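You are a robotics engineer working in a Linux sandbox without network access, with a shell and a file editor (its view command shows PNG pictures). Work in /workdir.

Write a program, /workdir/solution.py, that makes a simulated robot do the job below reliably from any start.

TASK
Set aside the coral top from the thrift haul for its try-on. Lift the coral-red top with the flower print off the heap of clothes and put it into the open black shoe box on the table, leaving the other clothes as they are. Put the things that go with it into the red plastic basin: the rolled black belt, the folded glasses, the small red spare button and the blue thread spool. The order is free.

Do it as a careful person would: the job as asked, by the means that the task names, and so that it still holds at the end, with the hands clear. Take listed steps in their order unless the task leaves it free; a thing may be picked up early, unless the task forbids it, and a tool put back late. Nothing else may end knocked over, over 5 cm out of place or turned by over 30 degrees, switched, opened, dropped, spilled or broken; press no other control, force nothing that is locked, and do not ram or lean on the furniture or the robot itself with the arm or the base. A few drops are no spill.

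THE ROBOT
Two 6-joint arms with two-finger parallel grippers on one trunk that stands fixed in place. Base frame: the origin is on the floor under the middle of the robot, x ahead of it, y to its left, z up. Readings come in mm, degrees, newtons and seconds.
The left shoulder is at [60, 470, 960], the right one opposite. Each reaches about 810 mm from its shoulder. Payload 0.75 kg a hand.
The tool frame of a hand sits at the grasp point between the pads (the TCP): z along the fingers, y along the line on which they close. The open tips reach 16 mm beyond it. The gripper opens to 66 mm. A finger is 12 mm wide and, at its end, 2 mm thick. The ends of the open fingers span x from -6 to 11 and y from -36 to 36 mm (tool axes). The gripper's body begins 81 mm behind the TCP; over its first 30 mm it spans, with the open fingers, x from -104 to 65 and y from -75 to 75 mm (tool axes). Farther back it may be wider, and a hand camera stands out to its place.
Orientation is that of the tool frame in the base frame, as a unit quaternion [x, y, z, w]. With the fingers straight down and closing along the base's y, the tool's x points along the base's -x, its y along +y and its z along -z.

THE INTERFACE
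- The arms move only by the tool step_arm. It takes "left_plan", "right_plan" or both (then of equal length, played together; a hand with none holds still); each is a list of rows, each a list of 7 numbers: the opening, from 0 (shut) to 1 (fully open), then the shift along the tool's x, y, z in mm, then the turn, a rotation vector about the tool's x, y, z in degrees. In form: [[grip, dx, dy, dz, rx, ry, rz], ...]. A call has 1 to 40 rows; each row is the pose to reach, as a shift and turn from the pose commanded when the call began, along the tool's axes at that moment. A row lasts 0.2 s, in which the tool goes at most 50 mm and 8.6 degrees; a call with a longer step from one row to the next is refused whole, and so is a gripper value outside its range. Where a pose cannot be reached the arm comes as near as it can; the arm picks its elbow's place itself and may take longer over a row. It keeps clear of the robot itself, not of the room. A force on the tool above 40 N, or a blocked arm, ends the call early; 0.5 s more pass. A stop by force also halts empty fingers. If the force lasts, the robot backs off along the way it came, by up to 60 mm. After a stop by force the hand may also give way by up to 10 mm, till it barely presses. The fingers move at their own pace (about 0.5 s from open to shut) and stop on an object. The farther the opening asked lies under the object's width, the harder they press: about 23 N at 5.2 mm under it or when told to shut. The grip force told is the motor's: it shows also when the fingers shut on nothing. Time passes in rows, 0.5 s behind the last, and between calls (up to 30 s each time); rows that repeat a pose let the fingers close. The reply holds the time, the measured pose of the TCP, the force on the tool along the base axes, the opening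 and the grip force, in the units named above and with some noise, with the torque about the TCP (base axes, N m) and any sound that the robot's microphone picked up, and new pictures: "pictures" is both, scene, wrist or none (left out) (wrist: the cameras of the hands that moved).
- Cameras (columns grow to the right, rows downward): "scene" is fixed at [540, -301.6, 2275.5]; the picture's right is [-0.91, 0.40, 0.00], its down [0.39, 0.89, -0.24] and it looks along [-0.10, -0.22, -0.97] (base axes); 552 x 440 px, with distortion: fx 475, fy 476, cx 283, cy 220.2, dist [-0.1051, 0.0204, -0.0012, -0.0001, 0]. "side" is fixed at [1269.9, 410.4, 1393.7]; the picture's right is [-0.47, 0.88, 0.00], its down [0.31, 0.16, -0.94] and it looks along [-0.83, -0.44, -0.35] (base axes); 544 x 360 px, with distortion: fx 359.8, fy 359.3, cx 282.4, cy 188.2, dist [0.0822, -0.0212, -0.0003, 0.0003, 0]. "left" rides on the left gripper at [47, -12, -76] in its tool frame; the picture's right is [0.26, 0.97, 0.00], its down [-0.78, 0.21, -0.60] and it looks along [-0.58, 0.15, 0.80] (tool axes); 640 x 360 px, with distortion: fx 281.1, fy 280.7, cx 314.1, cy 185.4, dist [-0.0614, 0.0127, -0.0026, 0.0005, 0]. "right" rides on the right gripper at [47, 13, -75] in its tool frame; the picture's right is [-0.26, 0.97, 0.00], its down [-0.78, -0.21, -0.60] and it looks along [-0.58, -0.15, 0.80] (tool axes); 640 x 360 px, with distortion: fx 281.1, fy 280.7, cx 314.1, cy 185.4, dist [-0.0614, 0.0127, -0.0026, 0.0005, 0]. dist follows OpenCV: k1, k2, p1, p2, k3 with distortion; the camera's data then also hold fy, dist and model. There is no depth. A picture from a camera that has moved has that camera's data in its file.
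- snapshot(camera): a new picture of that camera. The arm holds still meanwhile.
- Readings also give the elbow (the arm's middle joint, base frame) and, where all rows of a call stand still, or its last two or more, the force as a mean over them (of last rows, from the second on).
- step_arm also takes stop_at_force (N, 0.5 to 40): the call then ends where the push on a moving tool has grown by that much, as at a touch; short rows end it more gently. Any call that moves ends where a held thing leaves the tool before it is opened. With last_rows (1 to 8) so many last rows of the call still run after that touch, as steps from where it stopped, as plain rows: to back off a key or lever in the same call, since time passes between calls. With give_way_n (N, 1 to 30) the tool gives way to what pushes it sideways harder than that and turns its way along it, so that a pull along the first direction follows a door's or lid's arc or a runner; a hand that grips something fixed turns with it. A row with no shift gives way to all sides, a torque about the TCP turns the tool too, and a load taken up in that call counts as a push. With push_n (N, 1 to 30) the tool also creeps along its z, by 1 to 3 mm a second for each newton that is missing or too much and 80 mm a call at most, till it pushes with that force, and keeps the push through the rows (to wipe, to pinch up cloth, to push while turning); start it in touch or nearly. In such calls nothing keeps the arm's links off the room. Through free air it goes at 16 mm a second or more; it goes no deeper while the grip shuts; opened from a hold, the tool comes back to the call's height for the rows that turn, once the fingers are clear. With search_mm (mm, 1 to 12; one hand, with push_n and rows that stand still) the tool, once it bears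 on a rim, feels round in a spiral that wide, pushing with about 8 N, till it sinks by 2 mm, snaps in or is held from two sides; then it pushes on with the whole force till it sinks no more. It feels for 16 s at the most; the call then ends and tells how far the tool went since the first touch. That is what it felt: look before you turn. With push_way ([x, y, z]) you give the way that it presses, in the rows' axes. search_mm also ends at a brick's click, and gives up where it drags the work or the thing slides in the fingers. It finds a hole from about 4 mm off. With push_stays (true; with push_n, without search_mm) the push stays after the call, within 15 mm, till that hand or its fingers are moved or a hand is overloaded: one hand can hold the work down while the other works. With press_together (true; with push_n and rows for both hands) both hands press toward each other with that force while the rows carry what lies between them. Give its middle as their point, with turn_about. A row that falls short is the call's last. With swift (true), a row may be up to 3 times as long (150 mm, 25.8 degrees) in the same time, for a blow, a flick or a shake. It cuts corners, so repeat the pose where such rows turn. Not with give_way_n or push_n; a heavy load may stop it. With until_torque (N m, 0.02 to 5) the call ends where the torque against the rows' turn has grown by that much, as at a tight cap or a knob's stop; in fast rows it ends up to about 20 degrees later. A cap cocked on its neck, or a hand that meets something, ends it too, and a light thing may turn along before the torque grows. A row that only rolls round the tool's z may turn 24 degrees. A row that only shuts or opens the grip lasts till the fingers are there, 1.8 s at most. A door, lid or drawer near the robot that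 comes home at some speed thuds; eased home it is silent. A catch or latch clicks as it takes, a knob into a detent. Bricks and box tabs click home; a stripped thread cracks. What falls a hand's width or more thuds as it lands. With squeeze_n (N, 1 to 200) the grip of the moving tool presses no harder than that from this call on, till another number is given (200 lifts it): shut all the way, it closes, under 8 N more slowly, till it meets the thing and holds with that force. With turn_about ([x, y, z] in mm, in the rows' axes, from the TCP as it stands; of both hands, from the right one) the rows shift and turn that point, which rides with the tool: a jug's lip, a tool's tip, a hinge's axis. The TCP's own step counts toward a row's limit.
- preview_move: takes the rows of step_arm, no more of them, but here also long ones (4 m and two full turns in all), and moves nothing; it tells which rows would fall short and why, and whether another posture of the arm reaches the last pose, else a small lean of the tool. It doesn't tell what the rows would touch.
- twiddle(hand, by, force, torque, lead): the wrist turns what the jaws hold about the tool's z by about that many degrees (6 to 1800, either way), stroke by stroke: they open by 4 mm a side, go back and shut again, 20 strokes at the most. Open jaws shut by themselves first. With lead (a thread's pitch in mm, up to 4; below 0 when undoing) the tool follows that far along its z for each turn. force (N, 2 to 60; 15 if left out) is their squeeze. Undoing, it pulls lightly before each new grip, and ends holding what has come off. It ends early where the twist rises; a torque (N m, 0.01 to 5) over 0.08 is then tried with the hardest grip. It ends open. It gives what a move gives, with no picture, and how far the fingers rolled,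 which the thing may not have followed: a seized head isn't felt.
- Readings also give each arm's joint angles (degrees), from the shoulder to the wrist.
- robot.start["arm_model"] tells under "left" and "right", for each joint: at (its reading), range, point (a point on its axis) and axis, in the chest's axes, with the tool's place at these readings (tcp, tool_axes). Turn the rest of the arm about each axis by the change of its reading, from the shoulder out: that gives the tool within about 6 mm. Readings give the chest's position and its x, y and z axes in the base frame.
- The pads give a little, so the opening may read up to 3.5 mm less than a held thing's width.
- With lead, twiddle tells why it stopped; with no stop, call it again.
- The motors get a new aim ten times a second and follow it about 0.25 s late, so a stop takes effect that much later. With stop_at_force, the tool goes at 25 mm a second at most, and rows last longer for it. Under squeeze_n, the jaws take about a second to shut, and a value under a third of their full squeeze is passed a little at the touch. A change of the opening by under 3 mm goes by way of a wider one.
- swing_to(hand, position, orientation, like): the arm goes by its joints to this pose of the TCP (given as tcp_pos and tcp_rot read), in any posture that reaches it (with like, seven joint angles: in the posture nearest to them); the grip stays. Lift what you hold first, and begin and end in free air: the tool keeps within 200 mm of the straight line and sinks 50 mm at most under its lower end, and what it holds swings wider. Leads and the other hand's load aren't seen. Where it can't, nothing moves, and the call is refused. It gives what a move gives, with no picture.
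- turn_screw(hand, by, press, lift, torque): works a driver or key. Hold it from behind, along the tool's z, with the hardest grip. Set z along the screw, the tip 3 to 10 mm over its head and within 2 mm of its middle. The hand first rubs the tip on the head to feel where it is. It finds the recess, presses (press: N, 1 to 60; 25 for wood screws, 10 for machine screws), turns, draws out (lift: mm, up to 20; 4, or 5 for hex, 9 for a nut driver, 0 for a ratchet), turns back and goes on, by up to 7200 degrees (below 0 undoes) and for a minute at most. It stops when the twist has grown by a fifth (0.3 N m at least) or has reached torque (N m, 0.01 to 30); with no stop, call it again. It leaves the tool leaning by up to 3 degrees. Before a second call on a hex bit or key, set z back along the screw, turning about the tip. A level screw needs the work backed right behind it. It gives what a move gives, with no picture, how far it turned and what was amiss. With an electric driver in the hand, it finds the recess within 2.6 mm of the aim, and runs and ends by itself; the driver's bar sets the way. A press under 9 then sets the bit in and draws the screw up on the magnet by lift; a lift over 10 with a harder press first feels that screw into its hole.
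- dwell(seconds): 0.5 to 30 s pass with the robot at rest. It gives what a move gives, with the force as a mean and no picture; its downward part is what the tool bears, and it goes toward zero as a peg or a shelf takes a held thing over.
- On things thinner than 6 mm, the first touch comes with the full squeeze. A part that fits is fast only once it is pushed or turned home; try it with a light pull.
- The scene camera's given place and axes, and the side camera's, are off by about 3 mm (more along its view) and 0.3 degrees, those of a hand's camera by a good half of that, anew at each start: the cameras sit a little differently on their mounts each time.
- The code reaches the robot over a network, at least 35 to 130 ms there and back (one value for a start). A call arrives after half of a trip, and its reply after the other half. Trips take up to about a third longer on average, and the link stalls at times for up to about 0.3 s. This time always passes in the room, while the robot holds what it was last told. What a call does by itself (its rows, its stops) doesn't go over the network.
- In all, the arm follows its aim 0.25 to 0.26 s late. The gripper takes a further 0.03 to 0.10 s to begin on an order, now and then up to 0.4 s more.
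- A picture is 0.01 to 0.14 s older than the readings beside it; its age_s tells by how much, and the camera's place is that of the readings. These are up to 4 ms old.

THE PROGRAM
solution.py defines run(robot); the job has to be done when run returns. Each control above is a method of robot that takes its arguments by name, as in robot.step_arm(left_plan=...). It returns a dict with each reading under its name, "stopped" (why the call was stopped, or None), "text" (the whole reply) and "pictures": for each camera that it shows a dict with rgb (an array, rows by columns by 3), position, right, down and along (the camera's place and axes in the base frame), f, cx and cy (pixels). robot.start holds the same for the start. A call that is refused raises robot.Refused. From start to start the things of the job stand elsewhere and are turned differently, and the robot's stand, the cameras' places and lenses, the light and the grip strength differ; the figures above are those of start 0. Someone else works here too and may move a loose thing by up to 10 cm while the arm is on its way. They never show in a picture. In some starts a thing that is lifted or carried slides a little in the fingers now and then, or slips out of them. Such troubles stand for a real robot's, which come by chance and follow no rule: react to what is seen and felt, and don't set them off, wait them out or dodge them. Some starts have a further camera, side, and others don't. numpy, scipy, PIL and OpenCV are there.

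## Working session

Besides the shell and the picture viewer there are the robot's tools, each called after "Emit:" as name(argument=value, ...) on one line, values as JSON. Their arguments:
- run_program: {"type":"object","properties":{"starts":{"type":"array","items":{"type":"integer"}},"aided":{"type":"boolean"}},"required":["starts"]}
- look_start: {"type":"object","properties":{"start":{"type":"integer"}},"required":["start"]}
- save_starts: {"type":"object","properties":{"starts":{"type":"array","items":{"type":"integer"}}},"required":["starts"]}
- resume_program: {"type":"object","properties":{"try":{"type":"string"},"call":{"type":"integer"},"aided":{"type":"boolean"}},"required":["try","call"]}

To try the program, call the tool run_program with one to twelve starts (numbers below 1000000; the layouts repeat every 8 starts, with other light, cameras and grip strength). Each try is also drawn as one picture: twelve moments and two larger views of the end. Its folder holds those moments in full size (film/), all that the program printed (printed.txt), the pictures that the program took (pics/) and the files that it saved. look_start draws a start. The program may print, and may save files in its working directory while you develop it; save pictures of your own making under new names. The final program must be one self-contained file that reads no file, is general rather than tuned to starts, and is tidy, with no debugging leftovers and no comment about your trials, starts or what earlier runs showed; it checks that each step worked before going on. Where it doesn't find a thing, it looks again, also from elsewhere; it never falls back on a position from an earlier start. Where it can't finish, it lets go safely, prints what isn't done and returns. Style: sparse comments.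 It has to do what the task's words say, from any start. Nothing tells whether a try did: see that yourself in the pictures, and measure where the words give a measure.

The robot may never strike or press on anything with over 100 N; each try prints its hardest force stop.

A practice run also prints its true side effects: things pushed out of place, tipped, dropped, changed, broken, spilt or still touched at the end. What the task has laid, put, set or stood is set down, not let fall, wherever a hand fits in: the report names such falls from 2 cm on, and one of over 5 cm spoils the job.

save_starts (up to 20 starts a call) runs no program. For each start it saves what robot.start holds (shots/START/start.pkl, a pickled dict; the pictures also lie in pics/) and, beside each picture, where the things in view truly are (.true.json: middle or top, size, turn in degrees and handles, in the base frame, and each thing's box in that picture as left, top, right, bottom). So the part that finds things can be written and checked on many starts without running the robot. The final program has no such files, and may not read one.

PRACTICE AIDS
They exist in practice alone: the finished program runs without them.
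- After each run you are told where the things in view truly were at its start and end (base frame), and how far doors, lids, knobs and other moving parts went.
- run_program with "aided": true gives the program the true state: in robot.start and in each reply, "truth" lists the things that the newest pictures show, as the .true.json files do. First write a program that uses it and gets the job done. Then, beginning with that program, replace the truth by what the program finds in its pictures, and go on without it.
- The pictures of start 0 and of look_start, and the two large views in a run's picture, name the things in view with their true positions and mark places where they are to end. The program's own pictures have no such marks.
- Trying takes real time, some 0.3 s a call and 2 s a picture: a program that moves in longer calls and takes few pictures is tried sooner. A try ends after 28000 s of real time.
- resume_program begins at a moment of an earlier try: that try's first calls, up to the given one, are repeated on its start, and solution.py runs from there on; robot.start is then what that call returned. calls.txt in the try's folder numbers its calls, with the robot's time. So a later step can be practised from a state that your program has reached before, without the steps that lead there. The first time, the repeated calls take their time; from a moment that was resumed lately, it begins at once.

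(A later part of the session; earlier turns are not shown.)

```bash
cd /workdir && cat src/e_job.py
```

```text
# ---------------------------------------------------------------- the job

SMALL = ('button', 'belt', 'spool', 'glasses')
SQUEEZE = {'button': 7, 'belt': 200, 'spool': 20, 'glasses': 12}
SAG, SHUT = 16.0, 2.8


class Job:
    def __init__(self, robot):
        self.robot = robot
        self.troubles = (Trouble, robot.Refused)
        self.arms = [Arm(robot, side) for side in ('left', 'right')]
        self.outward, self.way = 0.0, 1.0
        self.scene_shift = np.zeros(3)
        self.basin = self.box = self.top = self.heap = self.fruit = None
        self.lying, self.contents = {}, {}
        self.held = self.load = None
        self.tried, self.flap, self.boxed = [], None, False

    # -- finding things

    def scene(self):
        view = View(self.robot.snapshot(camera='scene')['pictures']['scene'])
        for arm in self.arms:
            arm.hide_from(view)
        view.tone, view.eye = view.table_tone(), view.eye + self.scene_shift
        return view

    def without_vessels(self, views):
        hulls = [self.basin.points(self.basin.body())] + ([self.box.points(np.vstack([BOX_CORNERS, self.box.body()]))] if self.box else [])
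        return [view.without(hulls, 3) for view in views]

    def without_reds(self, views):
        hulls = [self.basin.points(self.basin.body())] + ([] if self.fruit is None else [np.vstack([self.fruit + 40 * UP, self.fruit - 40 * UP])])
        return [view.without(hulls, 5) for view in views]

    def spot_top(self, view):
        top = find_top(self.without_reds([view]), at_height(self.basin.place, TABLE + 100), 1200, least=15000)
        self.top = self.top if top is None else top

    def spot_large_things(self, view):
        """Looks for basin, box and top where they aren't known yet, and tells whether all are now."""
        self.basin = self.basin or search([view], 'basin', np.array([500.0, 0, 0]), 1300, step=1.5)
        if self.basin:
            self.box = self.box or search([view], 'box', self.basin.place, 800, step=1.5)
            if self.top is None:
                self.spot_top(view)
        return self.basin and self.box and self.top is not None

    def get_bearings(self):
        """Finds the large things from above, else with the arms swung aside, else from the hands; and chooses the arm."""
        found, views = self.spot_large_things(self.scene()), []
        for swing in (50, -30, 10):
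            if not found:
                for arm in self.arms:
                    arm.travel([[swing * np.sign(arm.shoulder[1]), 330, 1100, 0, -15, 0]], pictures='wrist')
                    views.append(arm.view())
                found = self.spot_large_things(self.scene())
        for view in views:
            view.tone = view.table_tone()
            found = found or self.spot_large_things(view)
        if not self.basin:
            raise Trouble('the basin is nowhere to be seen')
        self.arm = min(self.arms, key=lambda arm: apart(arm.shoulder, self.basin.place))
        self.outward = bearing(self.basin.place - self.arm.shoulder)
        crowded = self.box.place if self.box else self.arm.shoulder * [1, 0, 1]
        self.way = np.sign(wrap(self.outward - bearing((crowded if self.top is None else middle_of(self.top)) - self.arm.shoulder)))

    def station(self, angle, radius, height, lean=0, spin=0):
        """Polar coordinates of a place to look from, with the angle counted from the basin toward the free table."""
        return [self.outward + self.way * angle, radius, TABLE + height, 0, -lean, self.way * spin]

    def sweep(self, stations):
        replies = []
        for station in stations:
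            self.arm.travel([self.station(*station)], pictures='wrist')
            replies.append(self.arm.reply)
        return replies

    def look_over(self, stations):
        self.arm.opening = FULL_GAP
        self.move(*self.arm.from_polar(self.station(*stations[0])))
        return [self.arm.view(reply) for reply in self.sweep(stations)]

    def survey(self):
        """Looks over the free table, which also tells how the arm's readings are off."""
        replies = self.sweep([(angle, 330, 270) for angle in (0, 15, 30, 45)])
        scene = self.scene()
        self.box = search([scene], 'box', self.basin.place, 800, step=1.5) or self.box
        self.spot_top(scene)
        self.heap = None if self.top is None else middle_of(self.top)
        self.fruit = find_fruit(self.without_vessels([scene])[0], self.basin.place, self.heap)
        for aside in (0, 10, 20):
            replies += self.sweep([(38 + aside, 440, 210, -15, 25), (30 + aside, 400, 200, 20), (25 + aside, 540, 200, 12, -20),
                                   (15 + aside, 470, 210, -15, -25), (aside, 480, 240)])
            ties = self.arm.calibrate(replies)
            dbg('cal', ties, self.arm.error, self.arm.mount)
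            if ties > 120:
                break
        else:
            raise Trouble("the hand's pictures do not agree with each other")
        views = [self.arm.view(reply) for reply in replies]
        from_above, from_near = locate([scene], 'basin', self.basin.place, 50, 1.5), locate(views, 'basin', self.basin.place, 50)
        dbg('basin', from_above.place, from_above.score, from_near.place, from_near.score, from_near.seen)
        if min(from_above.score, from_near.score) > GOOD['basin'][0]:
            self.scene_shift = from_near.place - from_above.place
            scene.eye = scene.eye + self.scene_shift
        self.basin = from_near if from_near.score > GOOD['basin'][0] else from_above
        if self.box:
            self.box = locate([scene, *views], 'box', self.box.place + self.scene_shift, 20, 1.5)
            dbg('box', self.box.place, self.box.yaw, self.box.score)
        self.lying = {name: self.spot(views, name) for name in SMALL}

    def in_the_open(self, place):
        return (180 < apart(place, self.arm.shoulder) < 800 and apart(place, self.basin.place) > BASIN_FLOOR + 8
                and (self.fruit is None or apart(place, self.fruit).min() > 45)
                and (self.heap is None or apart(place, self.heap) > 280)
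                and not (self.box and (abs((place - self.box.place) @ turn('z', self.box.yaw)) < BOX_CORNERS[0])[:2].all()))

    def spot(self, views, name):
        centre = self.arm.shoulder + 450 * heading(self.outward + 25 * self.way)
        thing = search(self.without_vessels(views), name, centre, 520, self.in_the_open)
        dbg('spot', name, thing and (thing.place, thing.yaw, thing.shape.pose, thing.score, thing.seen))
        return thing

    def hunt(self, name):
        """Looks for a thing over the whole table within reach, and last from above."""
        for stations in ([(angle, 330, 270) for angle in (0, 15, 30, 45)],
                         [(angle, 480, 250) for angle in (60, 45, 30, 15, 0, -15)],
                         [(angle, 260, 230, -15) for angle in (-15, 10, 35, 60, 80)]):
            thing = self.spot(self.look_over(stations), name)
            if thing:
                return thing
        return self.spot([self.scene()], name)

    def views_of(self, place, height, offsets):
        """Pictures of a place from an upright hand that stands back from it toward the shoulder, and aside."""
        arm, views = self.arm, []
        for back, aside in offsets:
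            radius = np.clip(apart(place, arm.shoulder) - back, 220, 555)
            p, R = arm.from_polar([bearing(place - arm.shoulder) + np.degrees(aside / radius), radius, TABLE + height, 0, 0, 0])
            self.move(p + UP * max(self.ground().rise(carried(p, R, self.outline()), 18) + SAG, 0), R, pictures='wrist')
            views.append(arm.view(load=self.load))
        return views

    def inspect(self, name, hunts=2):
        """A close look at a thing, wherever it has got to."""
        thing = self.lying.get(name)
        for _ in range(5):
            if not thing and hunts:
                thing, hunts = self.hunt(name), hunts - 1
            if not thing:
                break
            views = self.views_of(thing.place, 145, [(85, 20), (25, -20)])
            self.follow_vessels(views)
            views = self.without_vessels(views)
            for other, known in self.lying.items():
                if known and other != name:
                    self.lying[other] = self.follow(views, other, known)
            fit = locate(views, name, thing.place, 125)
            dbg('inspect', name, fit.place, fit.yaw, fit.shape.pose, fit.score, fit.seen)
            if fit.score < GOOD[name][0] or fit.seen < 0.5 or not self.in_the_open(fit.place):
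                thing = None
            elif apart(fit.place, thing.place) > 25:
                thing = fit
            else:
                self.lying[name] = with_buckle(views, fit) if name == 'belt' else fit
                return self.lying[name], views
        self.lying[name] = None
        raise Trouble('it is nowhere to be seen')

    def follow(self, views, name, known):
        """Where a thing that may lie in the way is now, as far as the views tell."""
        still = slide(views, known.shape, known.place, 10, [known.yaw], 1.0)
        if still.seen < 0.8 or still.score > GOOD[name][0] * 0.8:
            return known
        fit = locate(views, name, known.place, 110)
        return fit if fit.score > GOOD[name][0] and self.in_the_open(fit.place) else known

    def follow_box(self, views):
        still = slide(views, self.box.shape, self.box.place, 9, [self.box.yaw], 1.5)
        dbg('box still', still.place - self.box.place, still.score, still.seen)
        if still.seen > 0.8 and still.score < 1.5 * GOOD['box'][0]:
            fit = locate(views, 'box', self.box.place, 130, 1.5)
            dbg('box anew', fit.place - self.box.place, fit.score, fit.seen)
            if fit.seen > 0.8 and fit.score > max(GOOD['box'][0], still.score + 0.12):
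                self.box = fit

    def follow_vessels(self, views):
        """Makes sure of where box and basin stand. Tells whether the arm had to go and look, which it avoids with a load."""
        views = [self.scene(), *views]
        if self.box:
            self.follow_box(views[:1])
        still = slide(views, self.basin.shape, self.basin.place, 12, [0], 1.0)
        dbg('basin still', still.place - self.basin.place, still.score, still.seen)
        exact = still.score > GOOD['basin'][0] and apart(still.place, self.basin.place) < (6 if still.seen > 0.8 else 9)
        if exact or (self.held and still.score > 0.8 * GOOD['basin'][0]):
            return False
        fit = locate(views, 'basin', self.basin.place, 130, 1.5)
        near = fit.place if fit.score > GOOD['basin'][0] else self.basin.place
        fit = locate(self.views_of(near, 230, [(190, 60), (190, -60)]) + [self.scene()], 'basin', near, 130)
        dbg('basin anew', fit.place - self.basin.place, fit.score, fit.seen)
        if fit.score < GOOD['basin'][0]:
            raise Trouble('the basin is no longer to be seen')
        shift = fit.place - self.basin.place
        if length(shift) > 4:
            self.contents = {name: replace(thing, place=thing.place + shift) for name, thing in self.contents.items()}
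            self.basin = fit
        return True

    # -- moving among things

    def ground(self, without=None):
        ground = Ground(self.arm.shoulder)
        ground.add_basin(self.basin.place)
        if self.box:
            ground.add_box(self.box)
        if self.heap is not None and without != 'top':
            ground.add(at_height(self.heap, 0) + ring(230, TABLE + 125))
        if self.fruit is not None:
            ground.add(self.fruit + 60 * UP)
            ground.add(at_height(self.fruit.mean(0), 0) + ring(152, TABLE + 122))
        for name, thing in [*self.lying.items(), *self.contents.items()]:
            if thing and name != without:
                ground.add_thing(name, thing)
        return ground

    def outline(self):
        points = hand_points(self.arm.opening if self.load is None else self.arm.gap)
        return points if self.load is None else np.vstack([points, self.load])

    def move(self, p, R, drop=0.0, pace=42.0, **options):
        """Travels to a pose by the way that need go least high, and comes down on it by at least drop."""
        arm, ground = self.arm, self.ground()
        if not arm.aim_known:
            arm.regain_aim()
        start, end = arm.polar(*arm.pose()), arm.polar(p, R)
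        first, last, ways = start.copy(), end.copy(), []
        first[2] = last[2] = TABLE + 140
        for detour, between in ((0, []), (8, [np.r_[first[0], last[1:]]]), (8, [np.r_[last[0], first[1:]]])):
            way = [first, *between, last]
            poses = [arm.from_polar(first)] + [pose for a, b in zip(way, way[1:]) for pose in arm.leg(a, b, 15)]
            over = first[2] + ground.rise(carried(*map(np.array, zip(*poses)), self.outline()), 18).max() + SAG + 6
            ways.append((max(over, end[2] + drop) + detour, detour, way))
        cost, detour, way = min(ways, key=lambda way: way[0])
        way = np.array(way)
        way[:, 2] = cost - detour
        way[0, 2] = max(way[0, 2], start[2])
        arm.travel([*way, end], pace, **options)

    def lower(self, p, R, step=12.0):
        """Goes straight down to a pose in short steps. Returns how far above it the hand was held up."""
        arm, balks = self.arm, 0
        while (height := arm.pose()[0][2] - p[2]) > 2 and balks < 2:
            down = min(height / np.ceil(height / step), 6 if balks else step)
            arm.lead([(p + (height - down) * UP, R)], 7)
            balks = balks + 1 if p[2] + height - arm.pose()[0][2] < 0.4 * down else 0
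            balks += 2 * (arm.upward_force > 15)
        return height if height > 2 else 0.0

    def check_hold(self, least=SHUT, most=FULL_GAP):
        if not least < self.arm.gap < most:
            raise Trouble('it is not in the fingers')

    def recover(self, name):
        """After a mishap: notes what has left the fingers, frees them, and rises."""
        arm = self.arm
        if self.held and (arm.gap < SHUT or 'left the tool' in arm.reply['text']):
            place = arm.pose()[0]
            if name in SMALL and apart(place, self.basin.place) < BASIN_RIM - 15:
                self.contents[name], self.lying[name] = replace(self.held[0], place=at_height(place, BASIN_FLOOR_Z)), None
            elif name in SMALL:
                self.lying[name] = replace(self.held[0], place=at_height(place, TABLE))
            self.held = self.load = None
        if not self.held and arm.opening < arm.gap + 3:
            arm.grip(max(arm.gap + 14, 30))
        if not arm.aim_known:
            arm.regain_aim()
        arm.rise(max(TABLE + (130 if name in SMALL else 220) - arm.pose()[0][2], 10))

    def attempt(self, step, name):
        try:
            return step(name)
        except self.troubles as trouble:
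            print(f'{name}: {trouble}')
            dbg(f'{name}: {trouble}')
        for _ in range(3):
            with suppress(*self.troubles):
                return self.recover(name)

    # -- the small things

    def release_for(self, name, thing, grips):
        spots = spots_in_basin(name, thing, self.basin.place, self.contents, self.outward)
        cost, i, release = best_release(self.arm, self.ground(without=name), thing, grips, spots)
        dbg('plan', name, 'pick', grips.cost[i], self.arm.polar(*grips[i].on(thing.place, thing.yaw)), 'total', cost, 'release', release.place - self.basin.place, self.arm.polar(*grips[i].on(release.place, release.yaw)))
        if not np.isfinite(cost) or release.place[2] > BASIN_RIM_Z - 10:
            raise Trouble('there is no way to set it down in the basin')
        return grips[[i]], release

    def choose_grip(self, name, thing):
        grips = grips_for(name, thing)
        grips.cost = pick_costs(self.arm, self.ground(without=name), thing, grips)
        order = np.argsort(grips.cost)
        order = order[grips.cost[order] < BLOCKED]
        if not len(order):
            raise Trouble('the hand has no way to it')
        if name == 'button' or not grips.firm[order[0]]:
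            return grips[order[:1]]
        order = order[grips.firm[order]]
        leans = grips.R[order, 2, 0].round(2)
        few = np.concatenate([order[leans == lean][:24] for lean in np.unique(leans)])
        return self.release_for(name, thing, grips[few])[0]

    def pick(self, name):
        arm = self.arm
        arm.opening = FULL_GAP
        thing, views = self.inspect(name)
        grip = self.choose_grip(name, thing)
        p, R = grip[0].on(thing.place, thing.yaw)
        arm.opening = grip.opening
        self.move(at_height(p, TABLE + thing.body()[:, 2].max() + TIP + 30), R, drop=40, pictures='wrist')
        last = self.without_vessels([arm.view()])
        check = slide(last, thing.shape, thing.place, 24, [thing.yaw], 1.0)
        dbg('check', check.place - thing.place, check.score, check.seen)
        if check.seen > 0.3 and (check.score < 0.5 * GOOD[name][0] or apart(check.place, thing.place) > 12):
            raise Trouble('it has moved')
        thing = replace(thing, place=slide(views + last, thing.shape, thing.place, 6, [thing.yaw], 1.0).place)
        p, R = grip[0].on(thing.place, thing.yaw)
        if name == 'button':
            self.feel_for(p, R, grip)
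        elif self.lower(p, R) > (11 if name == 'belt' else 7):
            raise Trouble('the fingers came down on it')
        miss = arm.pose()[0] - p
        dbg('at grip', miss)
        peek(self, 'before grip', name)
        arm.grip(0, squeeze_n=SQUEEZE[name])
        peek(self, 'gripped', name)
        if not grip.firm[0] and self.drag(name, thing, grip):
            return
        self.check_hold(0.55 * grip.width, min(1.2 * grip.width + 2, grip.opening - 4))
        grip.p[0] += (miss - R[:, 1] * (miss @ R[:, 1])) @ turn('z', thing.yaw)
        if name == 'belt' and thing.shape.pose == 'flat':
            grip.p[0, :2] *= (BELT_OUTER - arm.gap / 2) / length(grip.p[0, :2])
        self.held, self.load, self.lying[name] = (thing, grip), (thing.body() - grip.p[0]) @ grip.R[0], None
        arm.rise(45)
        peek(self, 'lifted', name)
        self.check_hold()

    def feel_for(self, p, R, grip):
        """Closes on a flat thing to just under its width, and does so again from lower down if the fingers miss its edge."""
        arm, held_up = self.arm, self.lower(p + 6 * UP, R)
        for _ in range(2):
            if held_up or self.touch_table(p):
                raise Trouble('the fingers met something beside it')
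            arm.opening = grip.width - 0.7
            with suppress(Trouble):
                arm.play([arm.aim], squeeze_n=200)
                if arm.gap > grip.width - 0.5:
                    return
            arm.grip(grip.opening)
        raise Trouble('the fingers do not feel it')

    def touch_table(self, p):
        """Lowers the fingertips until they just meet the table. Tells whether something else stopped them sooner."""
        arm, gap, lags = self.arm, self.arm.gap, []
        for _ in range(8):
            lags.append(arm.reading()[0][2] - arm.aim[0][2])
            height, held_up = arm.pose()[0][2] - p[2], lags[-1] - min(lags)
            if held_up > (2.2 if height < 0.8 else 4 if height < 5 else 6) or (height < 5 and abs(arm.gap - gap) > 0.35):
                break
            arm.play([(arm.aim[0] - 2.5 * UP, arm.aim[1])] * 2)
        dbg('touch', arm.pose()[0] - p)
        return height > 7

    def drag(self, name, thing, grip):
        """Draws a thing away from what keeps the hand from a firm grip. Tells whether there was a way to."""
        arm, (p, R) = self.arm, grip[0].on(thing.place, thing.yaw)
        self.check_hold()
        shift = way_out(arm, self.ground(without=name), name, thing, p, R)
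        dbg('shift', shift)
        if shift is None:
            return False
        arm.lead([(p + 4 * UP, R), (p + shift + 4 * UP, R)], 6)
        self.lower(p + shift, R)
        peek(self, 'dragged', name)
        arm.grip(grip.opening)
        self.lying[name] = replace(thing, place=thing.place + shift)
        arm.rise(60, 10)
        return True

    def set_down(self, name):
        arm, (thing, grips) = self.arm, self.held
        grips = grips.tipped(np.arange(-40, 41, 5)) if name == 'button' else grips
        for look in (True, True, False):
            grip, release = self.release_for(name, thing, grips)
            p, R = grip[0].on(release.place, release.yaw)
            self.move(p + (BASIN_RIM_Z + SAG + 8 - release.place[2]) * UP, R, pace=30)
            self.check_hold()
            if not (look and self.follow_vessels([arm.look(self.load)])):
                break
        arm.lead([(p + max(BASIN_FLOOR_Z + 66 - release.place[2], 24) * UP, R)])
        self.check_hold()
        short = self.lower(p, R)
        dbg('release', arm.pose()[0] - p, short, release.place)
        peek(self, 'down', name, 'basin')
        self.held = self.load = None
        self.contents[name] = replace(release, place=at_height(release.place + arm.pose()[0] - p, BASIN_FLOOR_Z + short))
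        arm.grip(max(grip.parting, arm.gap + 8))
        arm.rise(75, 10)
        peek(self, 'left', name, 'basin')

    def put_back(self, name):
        thing, grip = self.held
        p, R = grip[0].on(thing.place, thing.yaw)
        with suppress(*self.troubles):
            self.move(p + 50 * UP, R)
            self.lower(p, R)
        self.held, self.load, self.lying[name] = None, None, thing
        self.arm.grip(grip.opening)
        self.arm.rise(75, 10)

    def check_table(self, _):
        """Looks over the table once more: what still lies there is not in the basin."""
        views = self.look_over([(angle, 380, 270) for angle in (0, 15, 30, 45)])
        self.lying = {name: self.spot(views, name) for name in SMALL}
        for name in list(self.contents):
            with suppress(Trouble):
                self.inspect(name, hunts=0)
                del self.contents[name]

    def fill_basin(self):
        """Brings each small thing over; one that is hard to get is tried again when the others are out of its way."""
        for _ in range(3):
            for name in np.repeat(SMALL, 4).tolist():
                if name not in self.contents:
                    self.attempt(self.pick, name)
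                for step in (self.set_down, self.set_down, self.set_down, self.put_back):
                    if self.held:
                        self.attempt(step, name)
            self.attempt(self.check_table, 'table')
            if len(self.contents) == len(SMALL):
                break

    # -- the top

    def inspect_top(self):
        """Finds the top's height and outline from close by."""
        arm, views = self.arm, []
        middle = middle_of(self.top)
        radius = np.clip(apart(middle, arm.shoulder) - 190, 220, 530)
        for aside, out in ((60, 0), (-60, 0), (0, 40)):
            self.move(*arm.from_polar([bearing(middle - arm.shoulder) + np.degrees(aside / radius), radius + out, TABLE + 310, 0, -20, 0]), pictures='wrist')
            views += self.without_reds([arm.view()])
        height, score = print_height(views, middle, 70)
        top = find_top(views, at_height(middle, height - 12), 300, 2.0)
        dbg('top', middle, height, score, None if top is None else middle_of(top))
        if top is None or score < 0.3:
            raise Trouble('it is not where it was seen')
        self.top = top

    def take_top(self, name):
        arm = self.arm
        arm.opening = FULL_GAP
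        self.inspect_top()
        p, R, inward = grip_on_top(arm, self.ground(without=name), self.top, self.box, self.tried)
        dbg('grip on top', p, arm.polar(p, R), inward)
        self.move(p - 115 * R[:, 2], R, pictures='wrist')
        near = find_top(self.without_reds([arm.view()]), at_height(p, self.top[0, 2]), 220, 1.5, 2000)
        edge = np.zeros((0, 3)) if near is None else along_outline(near, 2) - p
        shift = min(edge[abs(edge @ np.cross(UP, inward)) < 35] @ inward + TOP_BITE, default=np.inf)
        dbg('edge shift', shift)
        self.tried.append(p)
        if abs(shift) > 28:
            raise Trouble('its edge is not where it was seen')
        p = p + shift * inward
        arm.lead([(p + 62 * UP, R)])
        arm.lead([(p + 35 * UP, R), (p, R)], 12)
        dbg('plunged', (arm.pose()[0] - p) @ inward, (arm.pose()[0] - p)[2])
        arm.grip(0, squeeze_n=200)
        self.check_hold()
        self.held = (p, R, np.sign(inward @ R[:, 1]))
        over = arm.polar(at_height(0.7 * middle_of(self.top) + 0.3 * self.box.place, BOX_RIM_Z + self.hang()), R)
        over[1] = min(over[1], 560)
        arm.travel([arm.leaning(arm.polar(*arm.pose()) + [0, 0, 130, 0, 0, 0]), arm.leaning(over)], 35)
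        peek(self, 'lifted', 'top')
        self.check_hold()

    def hang(self):
        """How far the top may hang below the hand: held by its outer layer alone, it opens out."""
        return 310 if self.arm.gap > TOP_LAYERS else 420

    def along_box(self, yaw):
        """An upright hand, turned by yaw or half a turn more against the box, whichever is nearer."""
        spin = self.arm.polar(*self.arm.pose())[5]
        return min((hand_frame(self.box.yaw + yaw + flip) for flip in (0, 180)), key=lambda R: abs(self.arm.polar(self.box.place, R)[5] - spin))

    def lay_top(self, _):
        """Lets the top's lower end down by one long wall of the box, and lays the rest over toward the other."""
        arm = self.arm
        self.follow_box([self.scene()])
        here, R = arm.polar(*arm.pose()), self.along_box(0)
        high, touching, low = (arm.leaning(arm.polar(at_height(self.box.place + offset * self.held[2] * R[:, 1], z), R))
                               for offset, z in ((-10, BOX_RIM_Z + self.hang()), (15, BOX_FLOOR_Z + self.hang() - 50), (-18, BOX_FLOOR_Z + 65)))
        arm.travel([arm.leaning(np.r_[here[:2], high[2], here[3:]])] * int(here[2] < high[2] - 30) + [high], 30)
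        peek(self, 'over', 'top', 'box')
        self.check_hold()
        arm.travel([touching, low], 25)
        peek(self, 'down', 'top', 'box')
        self.held = None
        arm.grip(45)
        arm.rise(130, 25)
        peek(self, 'left', 'top', 'box')

    def put_top_back(self, _):
        p, R, _ = self.held
        with suppress(*self.troubles):
            self.arm.travel([self.arm.leaning(self.arm.polar(p + height * UP, R)) for height in (self.hang(), 20)], 25)
        self.held = None
        self.arm.grip(FULL_GAP)
        self.arm.rise(130, 25)

    def tuck_in(self, _):
        """Pinches the top inside the rim that a flap of it lies over, and draws it up and over to the box's other side."""
        arm, R = self.arm, self.along_box(90)
        pinch, far = self.box.points(np.array([[1, 1, 0], [-0.7, -0.4, 0]]) * self.flap) + [[0, 0, 58], [0, 0, 80]]
        arm.opening = FULL_GAP
        self.move(at_height(pinch, BOX_RIM_Z + 70), R)
        arm.lead([(pinch, R)], 12)
        arm.grip(0, squeeze_n=200)
        peek(self, 'pinched', 'top', 'box')
        arm.lead([(at_height(0.7 * pinch + 0.3 * far, BOX_RIM_Z + 20), R), (at_height(far, BOX_RIM_Z + 100), R), (far, R)], 25)
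        arm.grip(45)
        arm.rise(130, 25)
        peek(self, 'tucked', 'top', 'box')

    def check_box(self, _):
        """Looks from the hand and from above whether coral shows inside the box's rim, and nowhere beyond it."""
        self.arm.opening, self.flap = FULL_GAP, None
        views = self.views_of(self.box.place, 330, [(60, 0)])
        self.move(*self.arm.from_polar(self.station(40, 350, 300)))
        views = self.without_reds([*views, self.scene()])
        self.follow_box(views[1:])
        inside, outside = (max(cells, key=len) for cells in zip(*(coral_at(self.box, view) for view in views)))
        dbg('boxed', [[len(cells) for cells in coral_at(self.box, view)] for view in views])
        if len(inside) < 700:
            self.spot_top(views[1])
        elif len(outside) > 15:
            within = inside[(abs(inside) < BOX_CORNERS[0] - [70, 38, -np.inf]).all(1)]
            self.flap = min(within, key=lambda cell: apart(cell, outside.mean(0)), default=None)
            dbg('flap', outside.mean(0), self.flap)
        else:
            self.boxed = True

    def fill_box(self):
        for station in ((45, 330, 270), (80, 260, 300)):
            if not self.box or self.top is None:
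                self.spot_large_things(*self.look_over([station]))
                self.spot_large_things(self.scene())
        if not self.box or self.top is None:
            raise Trouble(f"the {'top' if self.box else 'box'} is nowhere to be seen")
        self.spot_top(self.scene())
        for _ in range(7):
            beyond = length(along_outline(self.top, 10) - self.arm.shoulder).min() - self.arm.span
            if beyond > 0:
                raise Trouble(f'the top lies {beyond:.0f} mm beyond the reach of the arm')
            self.attempt(self.take_top if self.flap is None else self.tuck_in, 'top')
            for step in (self.lay_top, self.lay_top, self.lay_top, self.put_top_back):
                if self.held:
                    self.attempt(step, 'top')
            self.attempt(self.check_box, 'top')
            if self.boxed:
                break

    def report(self):
        undone = [f'the {name} into the basin' for name in SMALL if name not in self.contents] + ['the top into the box'] * (not self.boxed)
        print('Not done: ' + ', '.join(undone) + '.' if undone else 'Done.')


def run(robot):
    job = Job(robot)
    try:
        job.get_bearings()
        job.survey()
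        job.fill_basin()
        job.fill_box()
    except job.troubles as trouble:
        print(trouble)
    job.report()
```

```bash
cd /workdir && cat src/d_plan.py && cat src/dbg.py
```

```text
# ---------------------------------------------------------------- planning

BLOCKED = 1000


class Ground:
    """A map of how high things stand on the table."""
    STEP, CELLS = 2.0, 480

    def __init__(self, centre):
        self.origin = centre[:2] - self.STEP * self.CELLS
        self.maps = {0: np.full((2 * self.CELLS,) * 2, TABLE, np.float32)}

    def mask(self, points):
        cells = np.round(16 * (points[:, :2] - self.origin) / self.STEP).astype(np.int32)
        return cv2.fillConvexPoly(np.zeros(self.maps[0].shape, np.uint8), cv2.convexHull(cells), 1, shift=4) > 0

    def add(self, points, hole=None):
        mask = self.mask(points) if hole is None else self.mask(points) & ~self.mask(hole)
        self.maps[0][mask] = np.maximum(self.maps[0][mask], points[:, 2].max())

    def add_thing(self, name, thing):
        for line in thing.tail:
            self.add(thing.points(line + 2 * UP))
        hole = thing.points(ring(BELT_HOLE + 1, 0)) if name == 'belt' and thing.shape.pose == 'flat' else None
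        self.add(thing.points(replace(thing, tail=()).body()), hole)

    def add_box(self, box):
        outer, inner = (box.points(BOX_CORNERS + margin * np.sign(BOX_CORNERS) + (BOX_RIM_Z - TABLE + 2) * UP) for margin in (6, -9))
        self.add(outer, inner)

    def add_basin(self, place):
        x, y = (self.origin[i] + self.STEP * np.arange(2 * self.CELLS) - place[i] for i in (0, 1))
        r = np.hypot(x, y[:, None])
        inside = r < BASIN_RIM + 2
        self.maps[0][inside] = np.interp(r[inside], [BASIN_FLOOR, BASIN_RIM - 2], [BASIN_FLOOR_Z, BASIN_RIM_Z])

    def rise(self, points, margin):
        """How far each set of points must go up to clear everything by margin sideways."""
        if margin not in self.maps:
            self.maps[margin] = cv2.dilate(self.maps[0], disc(margin / self.STEP))
        cells = np.clip(np.round((points[..., :2] - self.origin) / self.STEP), 0, 2 * self.CELLS - 1).astype(int)
        return (self.maps[margin][cells[..., 1], cells[..., 0]] - points[..., 2]).max(-1)


@dataclass
class Grips:
    """Poses of the hand in a thing's own axes, what speaks against each, and whether it will bear lifting."""
    p: np.ndarray
    R: np.ndarray
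    cost: np.ndarray
    firm: np.ndarray
    width: float
    opening: float
    parting: float

    def __getitem__(self, i):
        return replace(self, p=self.p[i], R=self.R[i], cost=self.cost[i], firm=self.firm[i])

    def on(self, place, yaw):
        spin = turn('z', yaw)
        return place + (spin @ self.p[..., None])[..., 0], spin @ self.R

    def tipped(self, angles):
        """The first grip, with hand and thing tipped together by each angle about the line on which the fingers close."""
        tip = Rot.from_rotvec(np.outer(angles, self.R[0, :, 1]), degrees=True).as_matrix()
        lift = np.outer(self.width / 2 * abs(np.sin(np.radians(angles))), UP)
        return replace(self, p=tip @ self.p[0] + lift, R=tip @ self.R[0], cost=0.15 * np.abs(angles), firm=self.firm[[0] * len(angles)])


def grips_for(name, thing):
    """The ways to take a thing; with its width, and the openings for taking it and for letting go."""
    pose, around, sides = thing.shape.pose, np.arange(0, 360, 15), [0]
    if name == 'button':
        spots, gaps, sides = [([0, 0, 0], yaw) for yaw in range(0, 360, 5 if pose == 'flat' else 180)], (21, 33, 29), [0, -4, 4]
    elif name == 'spool' and pose == 'flat':
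        spots, gaps = [([0, 0, 33], yaw) for yaw in around], (25, 48, 35)
    elif name == 'spool':
        spots, gaps, sides = [([0, 0, 14], yaw) for yaw in (0, 180)], (25, 48, 35), [0, -12, 12, -24, 24]
    elif name == 'belt' and pose == 'flat':
        spots, gaps = [(29 * heading(a) + 29 * UP, a + flip) for a in around[3:-2] for flip in (90, -90)], (33, 52, 44)
    elif name == 'belt':
        spots, gaps, sides = [([0, 0, 70], yaw) for yaw in (90, -90)], (38, 62, 50), [0, -10, 10]
    else:
        spots, gaps = [([0, y, 19], yaw) for y in (0, -8, 8) for yaw in (0, 180)], (42, 66, 62)
        sides = [0, -6, 6, -12, 12, -18, 18, -25, 25]
    rows = [(*point, yaw, lean, side) for point, yaw in spots for lean in range(-25, 51, 5) for side in sides]
    *point, yaw, lean, side = np.array(rows, float).T
    R = hand_frame(yaw, lean, side)
    pad = np.tile([2.5, 0, TIP - 10], (len(R), 1))
    cost, firm = 0.15 * abs(lean) + 0.3 * abs(side), np.full(len(R), True)
    if name == 'button':
        pad[:, 0], pad[:, 2] = 3.2 + np.clip(0.22 * lean, -5.6, 5.6), TIP
        cost = np.maximum(0.8 * lean, -1.6 * lean) + (2 + 0.2 * abs(lean)) * abs(side)
        # Leaning fingers hold a flat button by their corners alone.
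        firm = (pose != 'flat') | ((-5 <= lean) & (lean <= 10) & (side == 0))
    elif name == 'glasses':
        # Glasses roll out of fingers that slant against the lean of the lenses.
        firm = (point[1] == 0) & (R[:, 1, 2] < 0.15) & (R[:, 1, 2] > (-0.35 if pose == 'flat' else -0.15))
    grips = Grips(np.transpose(point) - np.einsum('njk,nk->nj', R, pad), R, cost + 40 * ~firm, firm, *gaps)
    lowest = carried(grips.p, R, hand_points(grips.opening))[..., 2].min(-1)
    grips.p[:, 2] += -lowest if name == 'button' else np.maximum(5 - lowest, 0)
    return grips


def strain(arm, p, R, climb):
    """What speaks against poses that are entered from climb above: infinite where the arm can't take them."""
    slack = np.minimum(arm.slack(p, R), arm.slack(p + climb * UP, R))
    return np.where(slack > 0, 0.4 * np.maximum(12 - slack, 0), np.inf)


def crowding(ground, points):
    """What speaks against sets of points for their nearness to things."""
    return sum(weight * (ground.rise(points, margin) > 0.5) for margin, weight in ((2, BLOCKED), (6, 12), (10, 6), (18, 3)))


def pick_costs(arm, ground, thing, grips):
    p, R = grips.on(thing.place, thing.yaw)
    hand = carried(p, R, hand_points(grips.opening))
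    return grips.cost + strain(arm, p, R, 70) + crowding(ground, hand) + 1.5 * (1 + (R[..., 0] * heading(bearing(p - arm.shoulder))).sum(-1))


def way_out(arm, ground, name, thing, p, R):
    """The clear shift along the table that best frees a thing, held at a pose, for a firm grip; or None."""
    grips = grips_for(name, thing)
    points = np.vstack([thing.points(thing.body()), carried(p, R, hand_points(grips.opening))]) + 3 * UP
    angles = np.arange(0, 360, 10) if name == 'button' else bearing(-np.sign(R[2, 1]) * R[:, 1]) + np.arange(-50, 51, 25)
    best, least = None, BLOCKED
    for distance, angle in product(range(45, 121, 15), angles):
        shift = distance * heading(angle)
        crowded = crowding(ground, points + np.linspace(0.1, 1, 10)[:, None, None] * shift)
        cost = 0.15 * distance + strain(arm, p + shift, R, 60) + crowded.max() + crowded.mean()
        if cost < least:
            cost += pick_costs(arm, ground, replace(thing, place=thing.place + shift), grips[grips.firm]).min()
        if cost < least:
            best, least = shift, cost
    return best


def spots_in_basin(name, thing, basin, contents, outward):
    """Places and turns for a thing in the basin. The belt goes to one side, the glasses onto it, the rest beside it."""
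    turns, belt = np.arange(0, 360, 10), contents.get('belt')
    if name == 'belt' and thing.shape.pose == 'flat':
        rows = [(*-22 * heading(outward + a)[:2], outward + a + 55 * s, 0.1 * abs(abs(wrap(a)) - 90)) for a in turns for s in (1, -1)]
    elif name == 'glasses' and belt and belt.shape.pose == 'flat':
        rows = [(*share * (belt.place - basin)[:2], yaw, 3 * (1 - share)) for share in (0.7, 0.45, 0.2) for yaw in turns]
    else:
        rows = [(x, y, yaw, 0.05 * abs(np.hypot(x, y) - 40)) for x in range(-48, 49, 4) for y in range(-48, 49, 4) for yaw in turns if np.hypot(x, y) < 50]
    rows = np.array(rows, float)
    return at_height(basin, BASIN_FLOOR_Z) + rows[:, :3] * [1, 1, 0], rows[:, 2], rows[:, 3]


def best_release(arm, ground, thing, grips, spots):
    """The grip and the spot that go best together: their cost, the grip's index, and the thing as it is let go."""
    places, yaws, costs = spots
    rests = np.maximum(ground.rise(carried(places, turn('z', yaws), thing.body()), 2), 0)
    costs = costs + sum(0.1 * np.maximum(ground.rise(carried(places, turn('z', yaws), thing.body()), margin) - rests, 0) for margin in (6, 10))
    order = np.argsort(rests + costs)
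    keep = np.concatenate([order[yaws[order] == yaw][:12] for yaw in np.unique(yaws)])
    g, s = (a.ravel() for a in np.meshgrid(np.arange(len(grips.p)), keep))
    p, R = grips[g].on(places[s], yaws[s])
    total = grips.cost[g] + costs[s] + strain(arm, p, R, 75)
    few = np.argsort(total + rests[s])[:2500]
    g, s, p, R, total = g[few], s[few], p[few], R[few], total[few]
    hand = carried(p, R, hand_points(grips.parting))
    rise = np.maximum(rests[s], ground.rise(hand, 2))
    total = total + rise + np.maximum(rise - rests[s] - 14, 0) + sum(0.15 * np.maximum(ground.rise(hand, margin) - rise, 0) for margin in (6, 10, 14))
    i = total.argmin()
    return total[i], g[i], replace(thing, place=places[s[i]] + rise[i] * UP, yaw=yaws[s[i]])


def grip_on_top(arm, ground, outline, box, tried):
    """A pose that straddles the top's edge, one finger beside it and one on it; and the way in from that edge.

    An edge that runs along the box is preferred, since the top will hang flat beneath it."""
    edge = along_outline(outline, 10)
    chords = np.roll(edge, -4, 0) - np.roll(edge, 4, 0)
    along = chords / length(chords)[:, None]
    inward = np.cross(UP, along)
    cost = (2 * (80 - length(chords)) + 0.2 * abs(((edge - middle_of(outline)) * along).sum(-1))
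            + 50 * abs(inward @ heading(box.yaw)) + sum(10 * (apart(edge, place) < 25) for place in tried))
    i, flip, lean, side = np.array(list(product(range(len(edge)), (0, 180), range(0, 50, 5), (0, -12, 12, -24, 24)))).T
    p, R = edge[i] + TOP_BITE * inward[i], hand_frame(bearing(along[i]) + flip, lean, side)
    p[:, 2] = max(p[0, 2] - TOP_DEPTH, TABLE + 24)
    cost = cost[i] + 0.3 * lean + abs(side) + strain(arm, p, R, 65) + 5 * (1 + (R[..., 0] * heading(bearing(p - arm.shoulder))).sum(-1))
    for k in np.argsort(cost)[:np.isfinite(cost).sum()]:
        if ground.rise(carried(p[k], R[k], np.vstack([hand_points(gap) for gap in (FULL_GAP, 40, 15)])), 2) <= 0:
            return p[k], R[k], inward[i[k]]
    raise Trouble('the hand has no way to it')

# ---- dev harness
import pickle as _pk, time as _tm, traceback as _tb
np.set_printoptions(suppress=True, precision=1, linewidth=200)
_OUT = open('out.txt', 'w')
_LOG = []
def dbg(*a):
    print(*a, file=_OUT, flush=True)
class _Proxy:
    def __init__(s, robot):
        s._r = robot; s.start = robot.start; s.Refused = robot.Refused; s.n = 0
        _LOG.append(('start', {}, dict(robot.start)))
    def __getattr__(s, name):
        f = getattr(s._r, name)
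        def call(**kw):
            t0 = _tm.time(); r = f(**kw); s.n += 1
            _LOG.append((name, kw, dict(r)))
            side = 'left' if 'left_plan' in kw or kw.get('hand') == 'left' or kw.get('camera') == 'left' else 'right'
            rows = kw.get(side + '_plan', [])
            if name != 'snapshot':
                a = ARMS.get(side); e = ''
                if a is not None and rows:
                    aim = a.aim[0] + a.aim[1] @ np.array(rows[-1][1:4]); e = np.array(r[side + '_tcp_pos']) - aim
                f3 = lambda v, d=0: ','.join(f'{x:.{d}f}' for x in v)
                miss = a.as_true(*a.reading(r))[0] - WANT.pop(side) if side in WANT else []
                dbg(f"  #{s.n} n{len(rows)} t{r['t']:.0f} p={f3(a.as_true(*a.reading(r))[0])} miss={f3(miss,1)} lag={f3(e)} F={f3(r[side+'_wrist_force'])} g={r[side+'_finger_gap']}/{r[side+'_grasp_force']:.0f}", ('SLOW %.0f' % (_tm.time()-t0)) if _tm.time()-t0 > 15 else '', ('STOP ' + str(r['stopped'])) if r['stopped'] else '', *[l[:200] for l in r['text'].split('\n') if any(w in l for w in ('thud', 'short', 'click', 'sound'))])
            else:
                dbg(f"  #{s.n} snap {kw['camera']}")
            return r
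        return call
ARMS = {}
_arm_init = Arm.__init__
def _init(self, robot, side):
    _arm_init(self, robot, side); ARMS[side] = self
Arm.__init__ = _init
WANT = {}
_lead = Arm.lead
def _lead2(self, poses, *a, **k):
    WANT[self.side] = poses[-1][0]; _lead(self, poses, *a, **k)
Arm.lead = _lead2
KEYS = dict(belt='rolled belt', spool='thread spool', glasses='folded glasses', button='button', basin='red plastic basin', box='shoe box', top='coral print fleece top')
def peek(job, tag, *names):
    if 'truth' not in job.robot.start: return
    r = job.robot.snapshot(camera=job.arm.side)
    dbg('   PEEK', tag, *[f"{n}:{[int(x) for x in t['centre']]} y{t.get('yaw')} t{t.get('tilt')} z{t.get('foot_top_z')}" for n in names for t in r['truth'] if t['name'] == KEYS[n]])
def side_view(job):
    if 'side' in job.robot.start['pictures']: job.robot.snapshot(camera='side')
IDS = {(540.0, -301.6, 2275.5): 0, (905.4, 276.8, 2024.4): 1, (515.9, 502.7, 2029.2): 2, (455.3, 319.5, 2138.5): 3, (573.1, 294.8, 2087.3): 4, (766.6, -512.3, 2214.5): 5, (932.3, 541.4, 2339.6): 6, (768.3, -152.7, 2193.3): 7, (518.1, -668.2, 2249.9): 8, (586.0, 578.1, 2030.2): 9, (464.1, 697.4, 2332.6): 10, (670.9, 604.9, 2059.1): 11, (582.3, -83.3, 2067.4): 12, (431.1, -304.1, 2293.2): 13, (333.7, 502.7, 2046.7): 14, (586.3, -419.1, 2262.1): 15, (319.5, -492.6, 2288.2): 16, (613.2, 579.1, 2026.9): 17, (313.7, 487.6, 2030.0): 18, (837.7, 471.0, 2051.2): 19, (368.7, 403.6, 2065.4): 20, (377.7, -262.5, 2295.2): 21, (588.8, 491.0, 2056.6): 22, (561.9, -834.5, 2189.5): 23, (95.0, -448.3, 2281.7): 24, (734.4, 526.2, 2024.4): 25, (720.8, 310.4, 2040.7): 26, (235.7, 422.4, 2104.2): 27, (646.2, -112.6, 2052.8): 28, (571.1, -539.4, 2265.7): 29, (225.4, 460.7, 2037.8): 30, (708.4, -448.2, 2232.0): 31, (771.9, -504.2, 2201.5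): 32, (535.8, 348.3, 2095.8): 33, (707.6, 413.2, 2023.6): 34, (532.5, 6.8, 2117.4): 35, (551.2, 327.3, 2084.4): 36, (353.7, -474.2, 2289.3): 37, (347.0, 554.0, 2031.3): 38, (703.7, -329.7, 2234.0): 39}
DO_SMALL = DO_TOP = 1
VARIANTS = {}
_run = run
def run(robot):
    v = VARIANTS.get(IDS.get(tuple(round(float(x), 1) for x in robot.start['pictures']['scene']['position'])), {}); globals().update(v); dbg('variant', v)
    try:
        _run(_Proxy(robot))
    except ZeroDivisionError:
        print('not boxed in one round')
    except Exception:
        dbg(_tb.format_exc()); print(_tb.format_exc()[-600:])
    _pk.dump(_LOG, open('log.pkl', 'wb'))
    _pk.dump({k: (a.error, a.tone, a.mount) for k, a in ARMS.items()}, open('cal.pkl', 'wb'))
```

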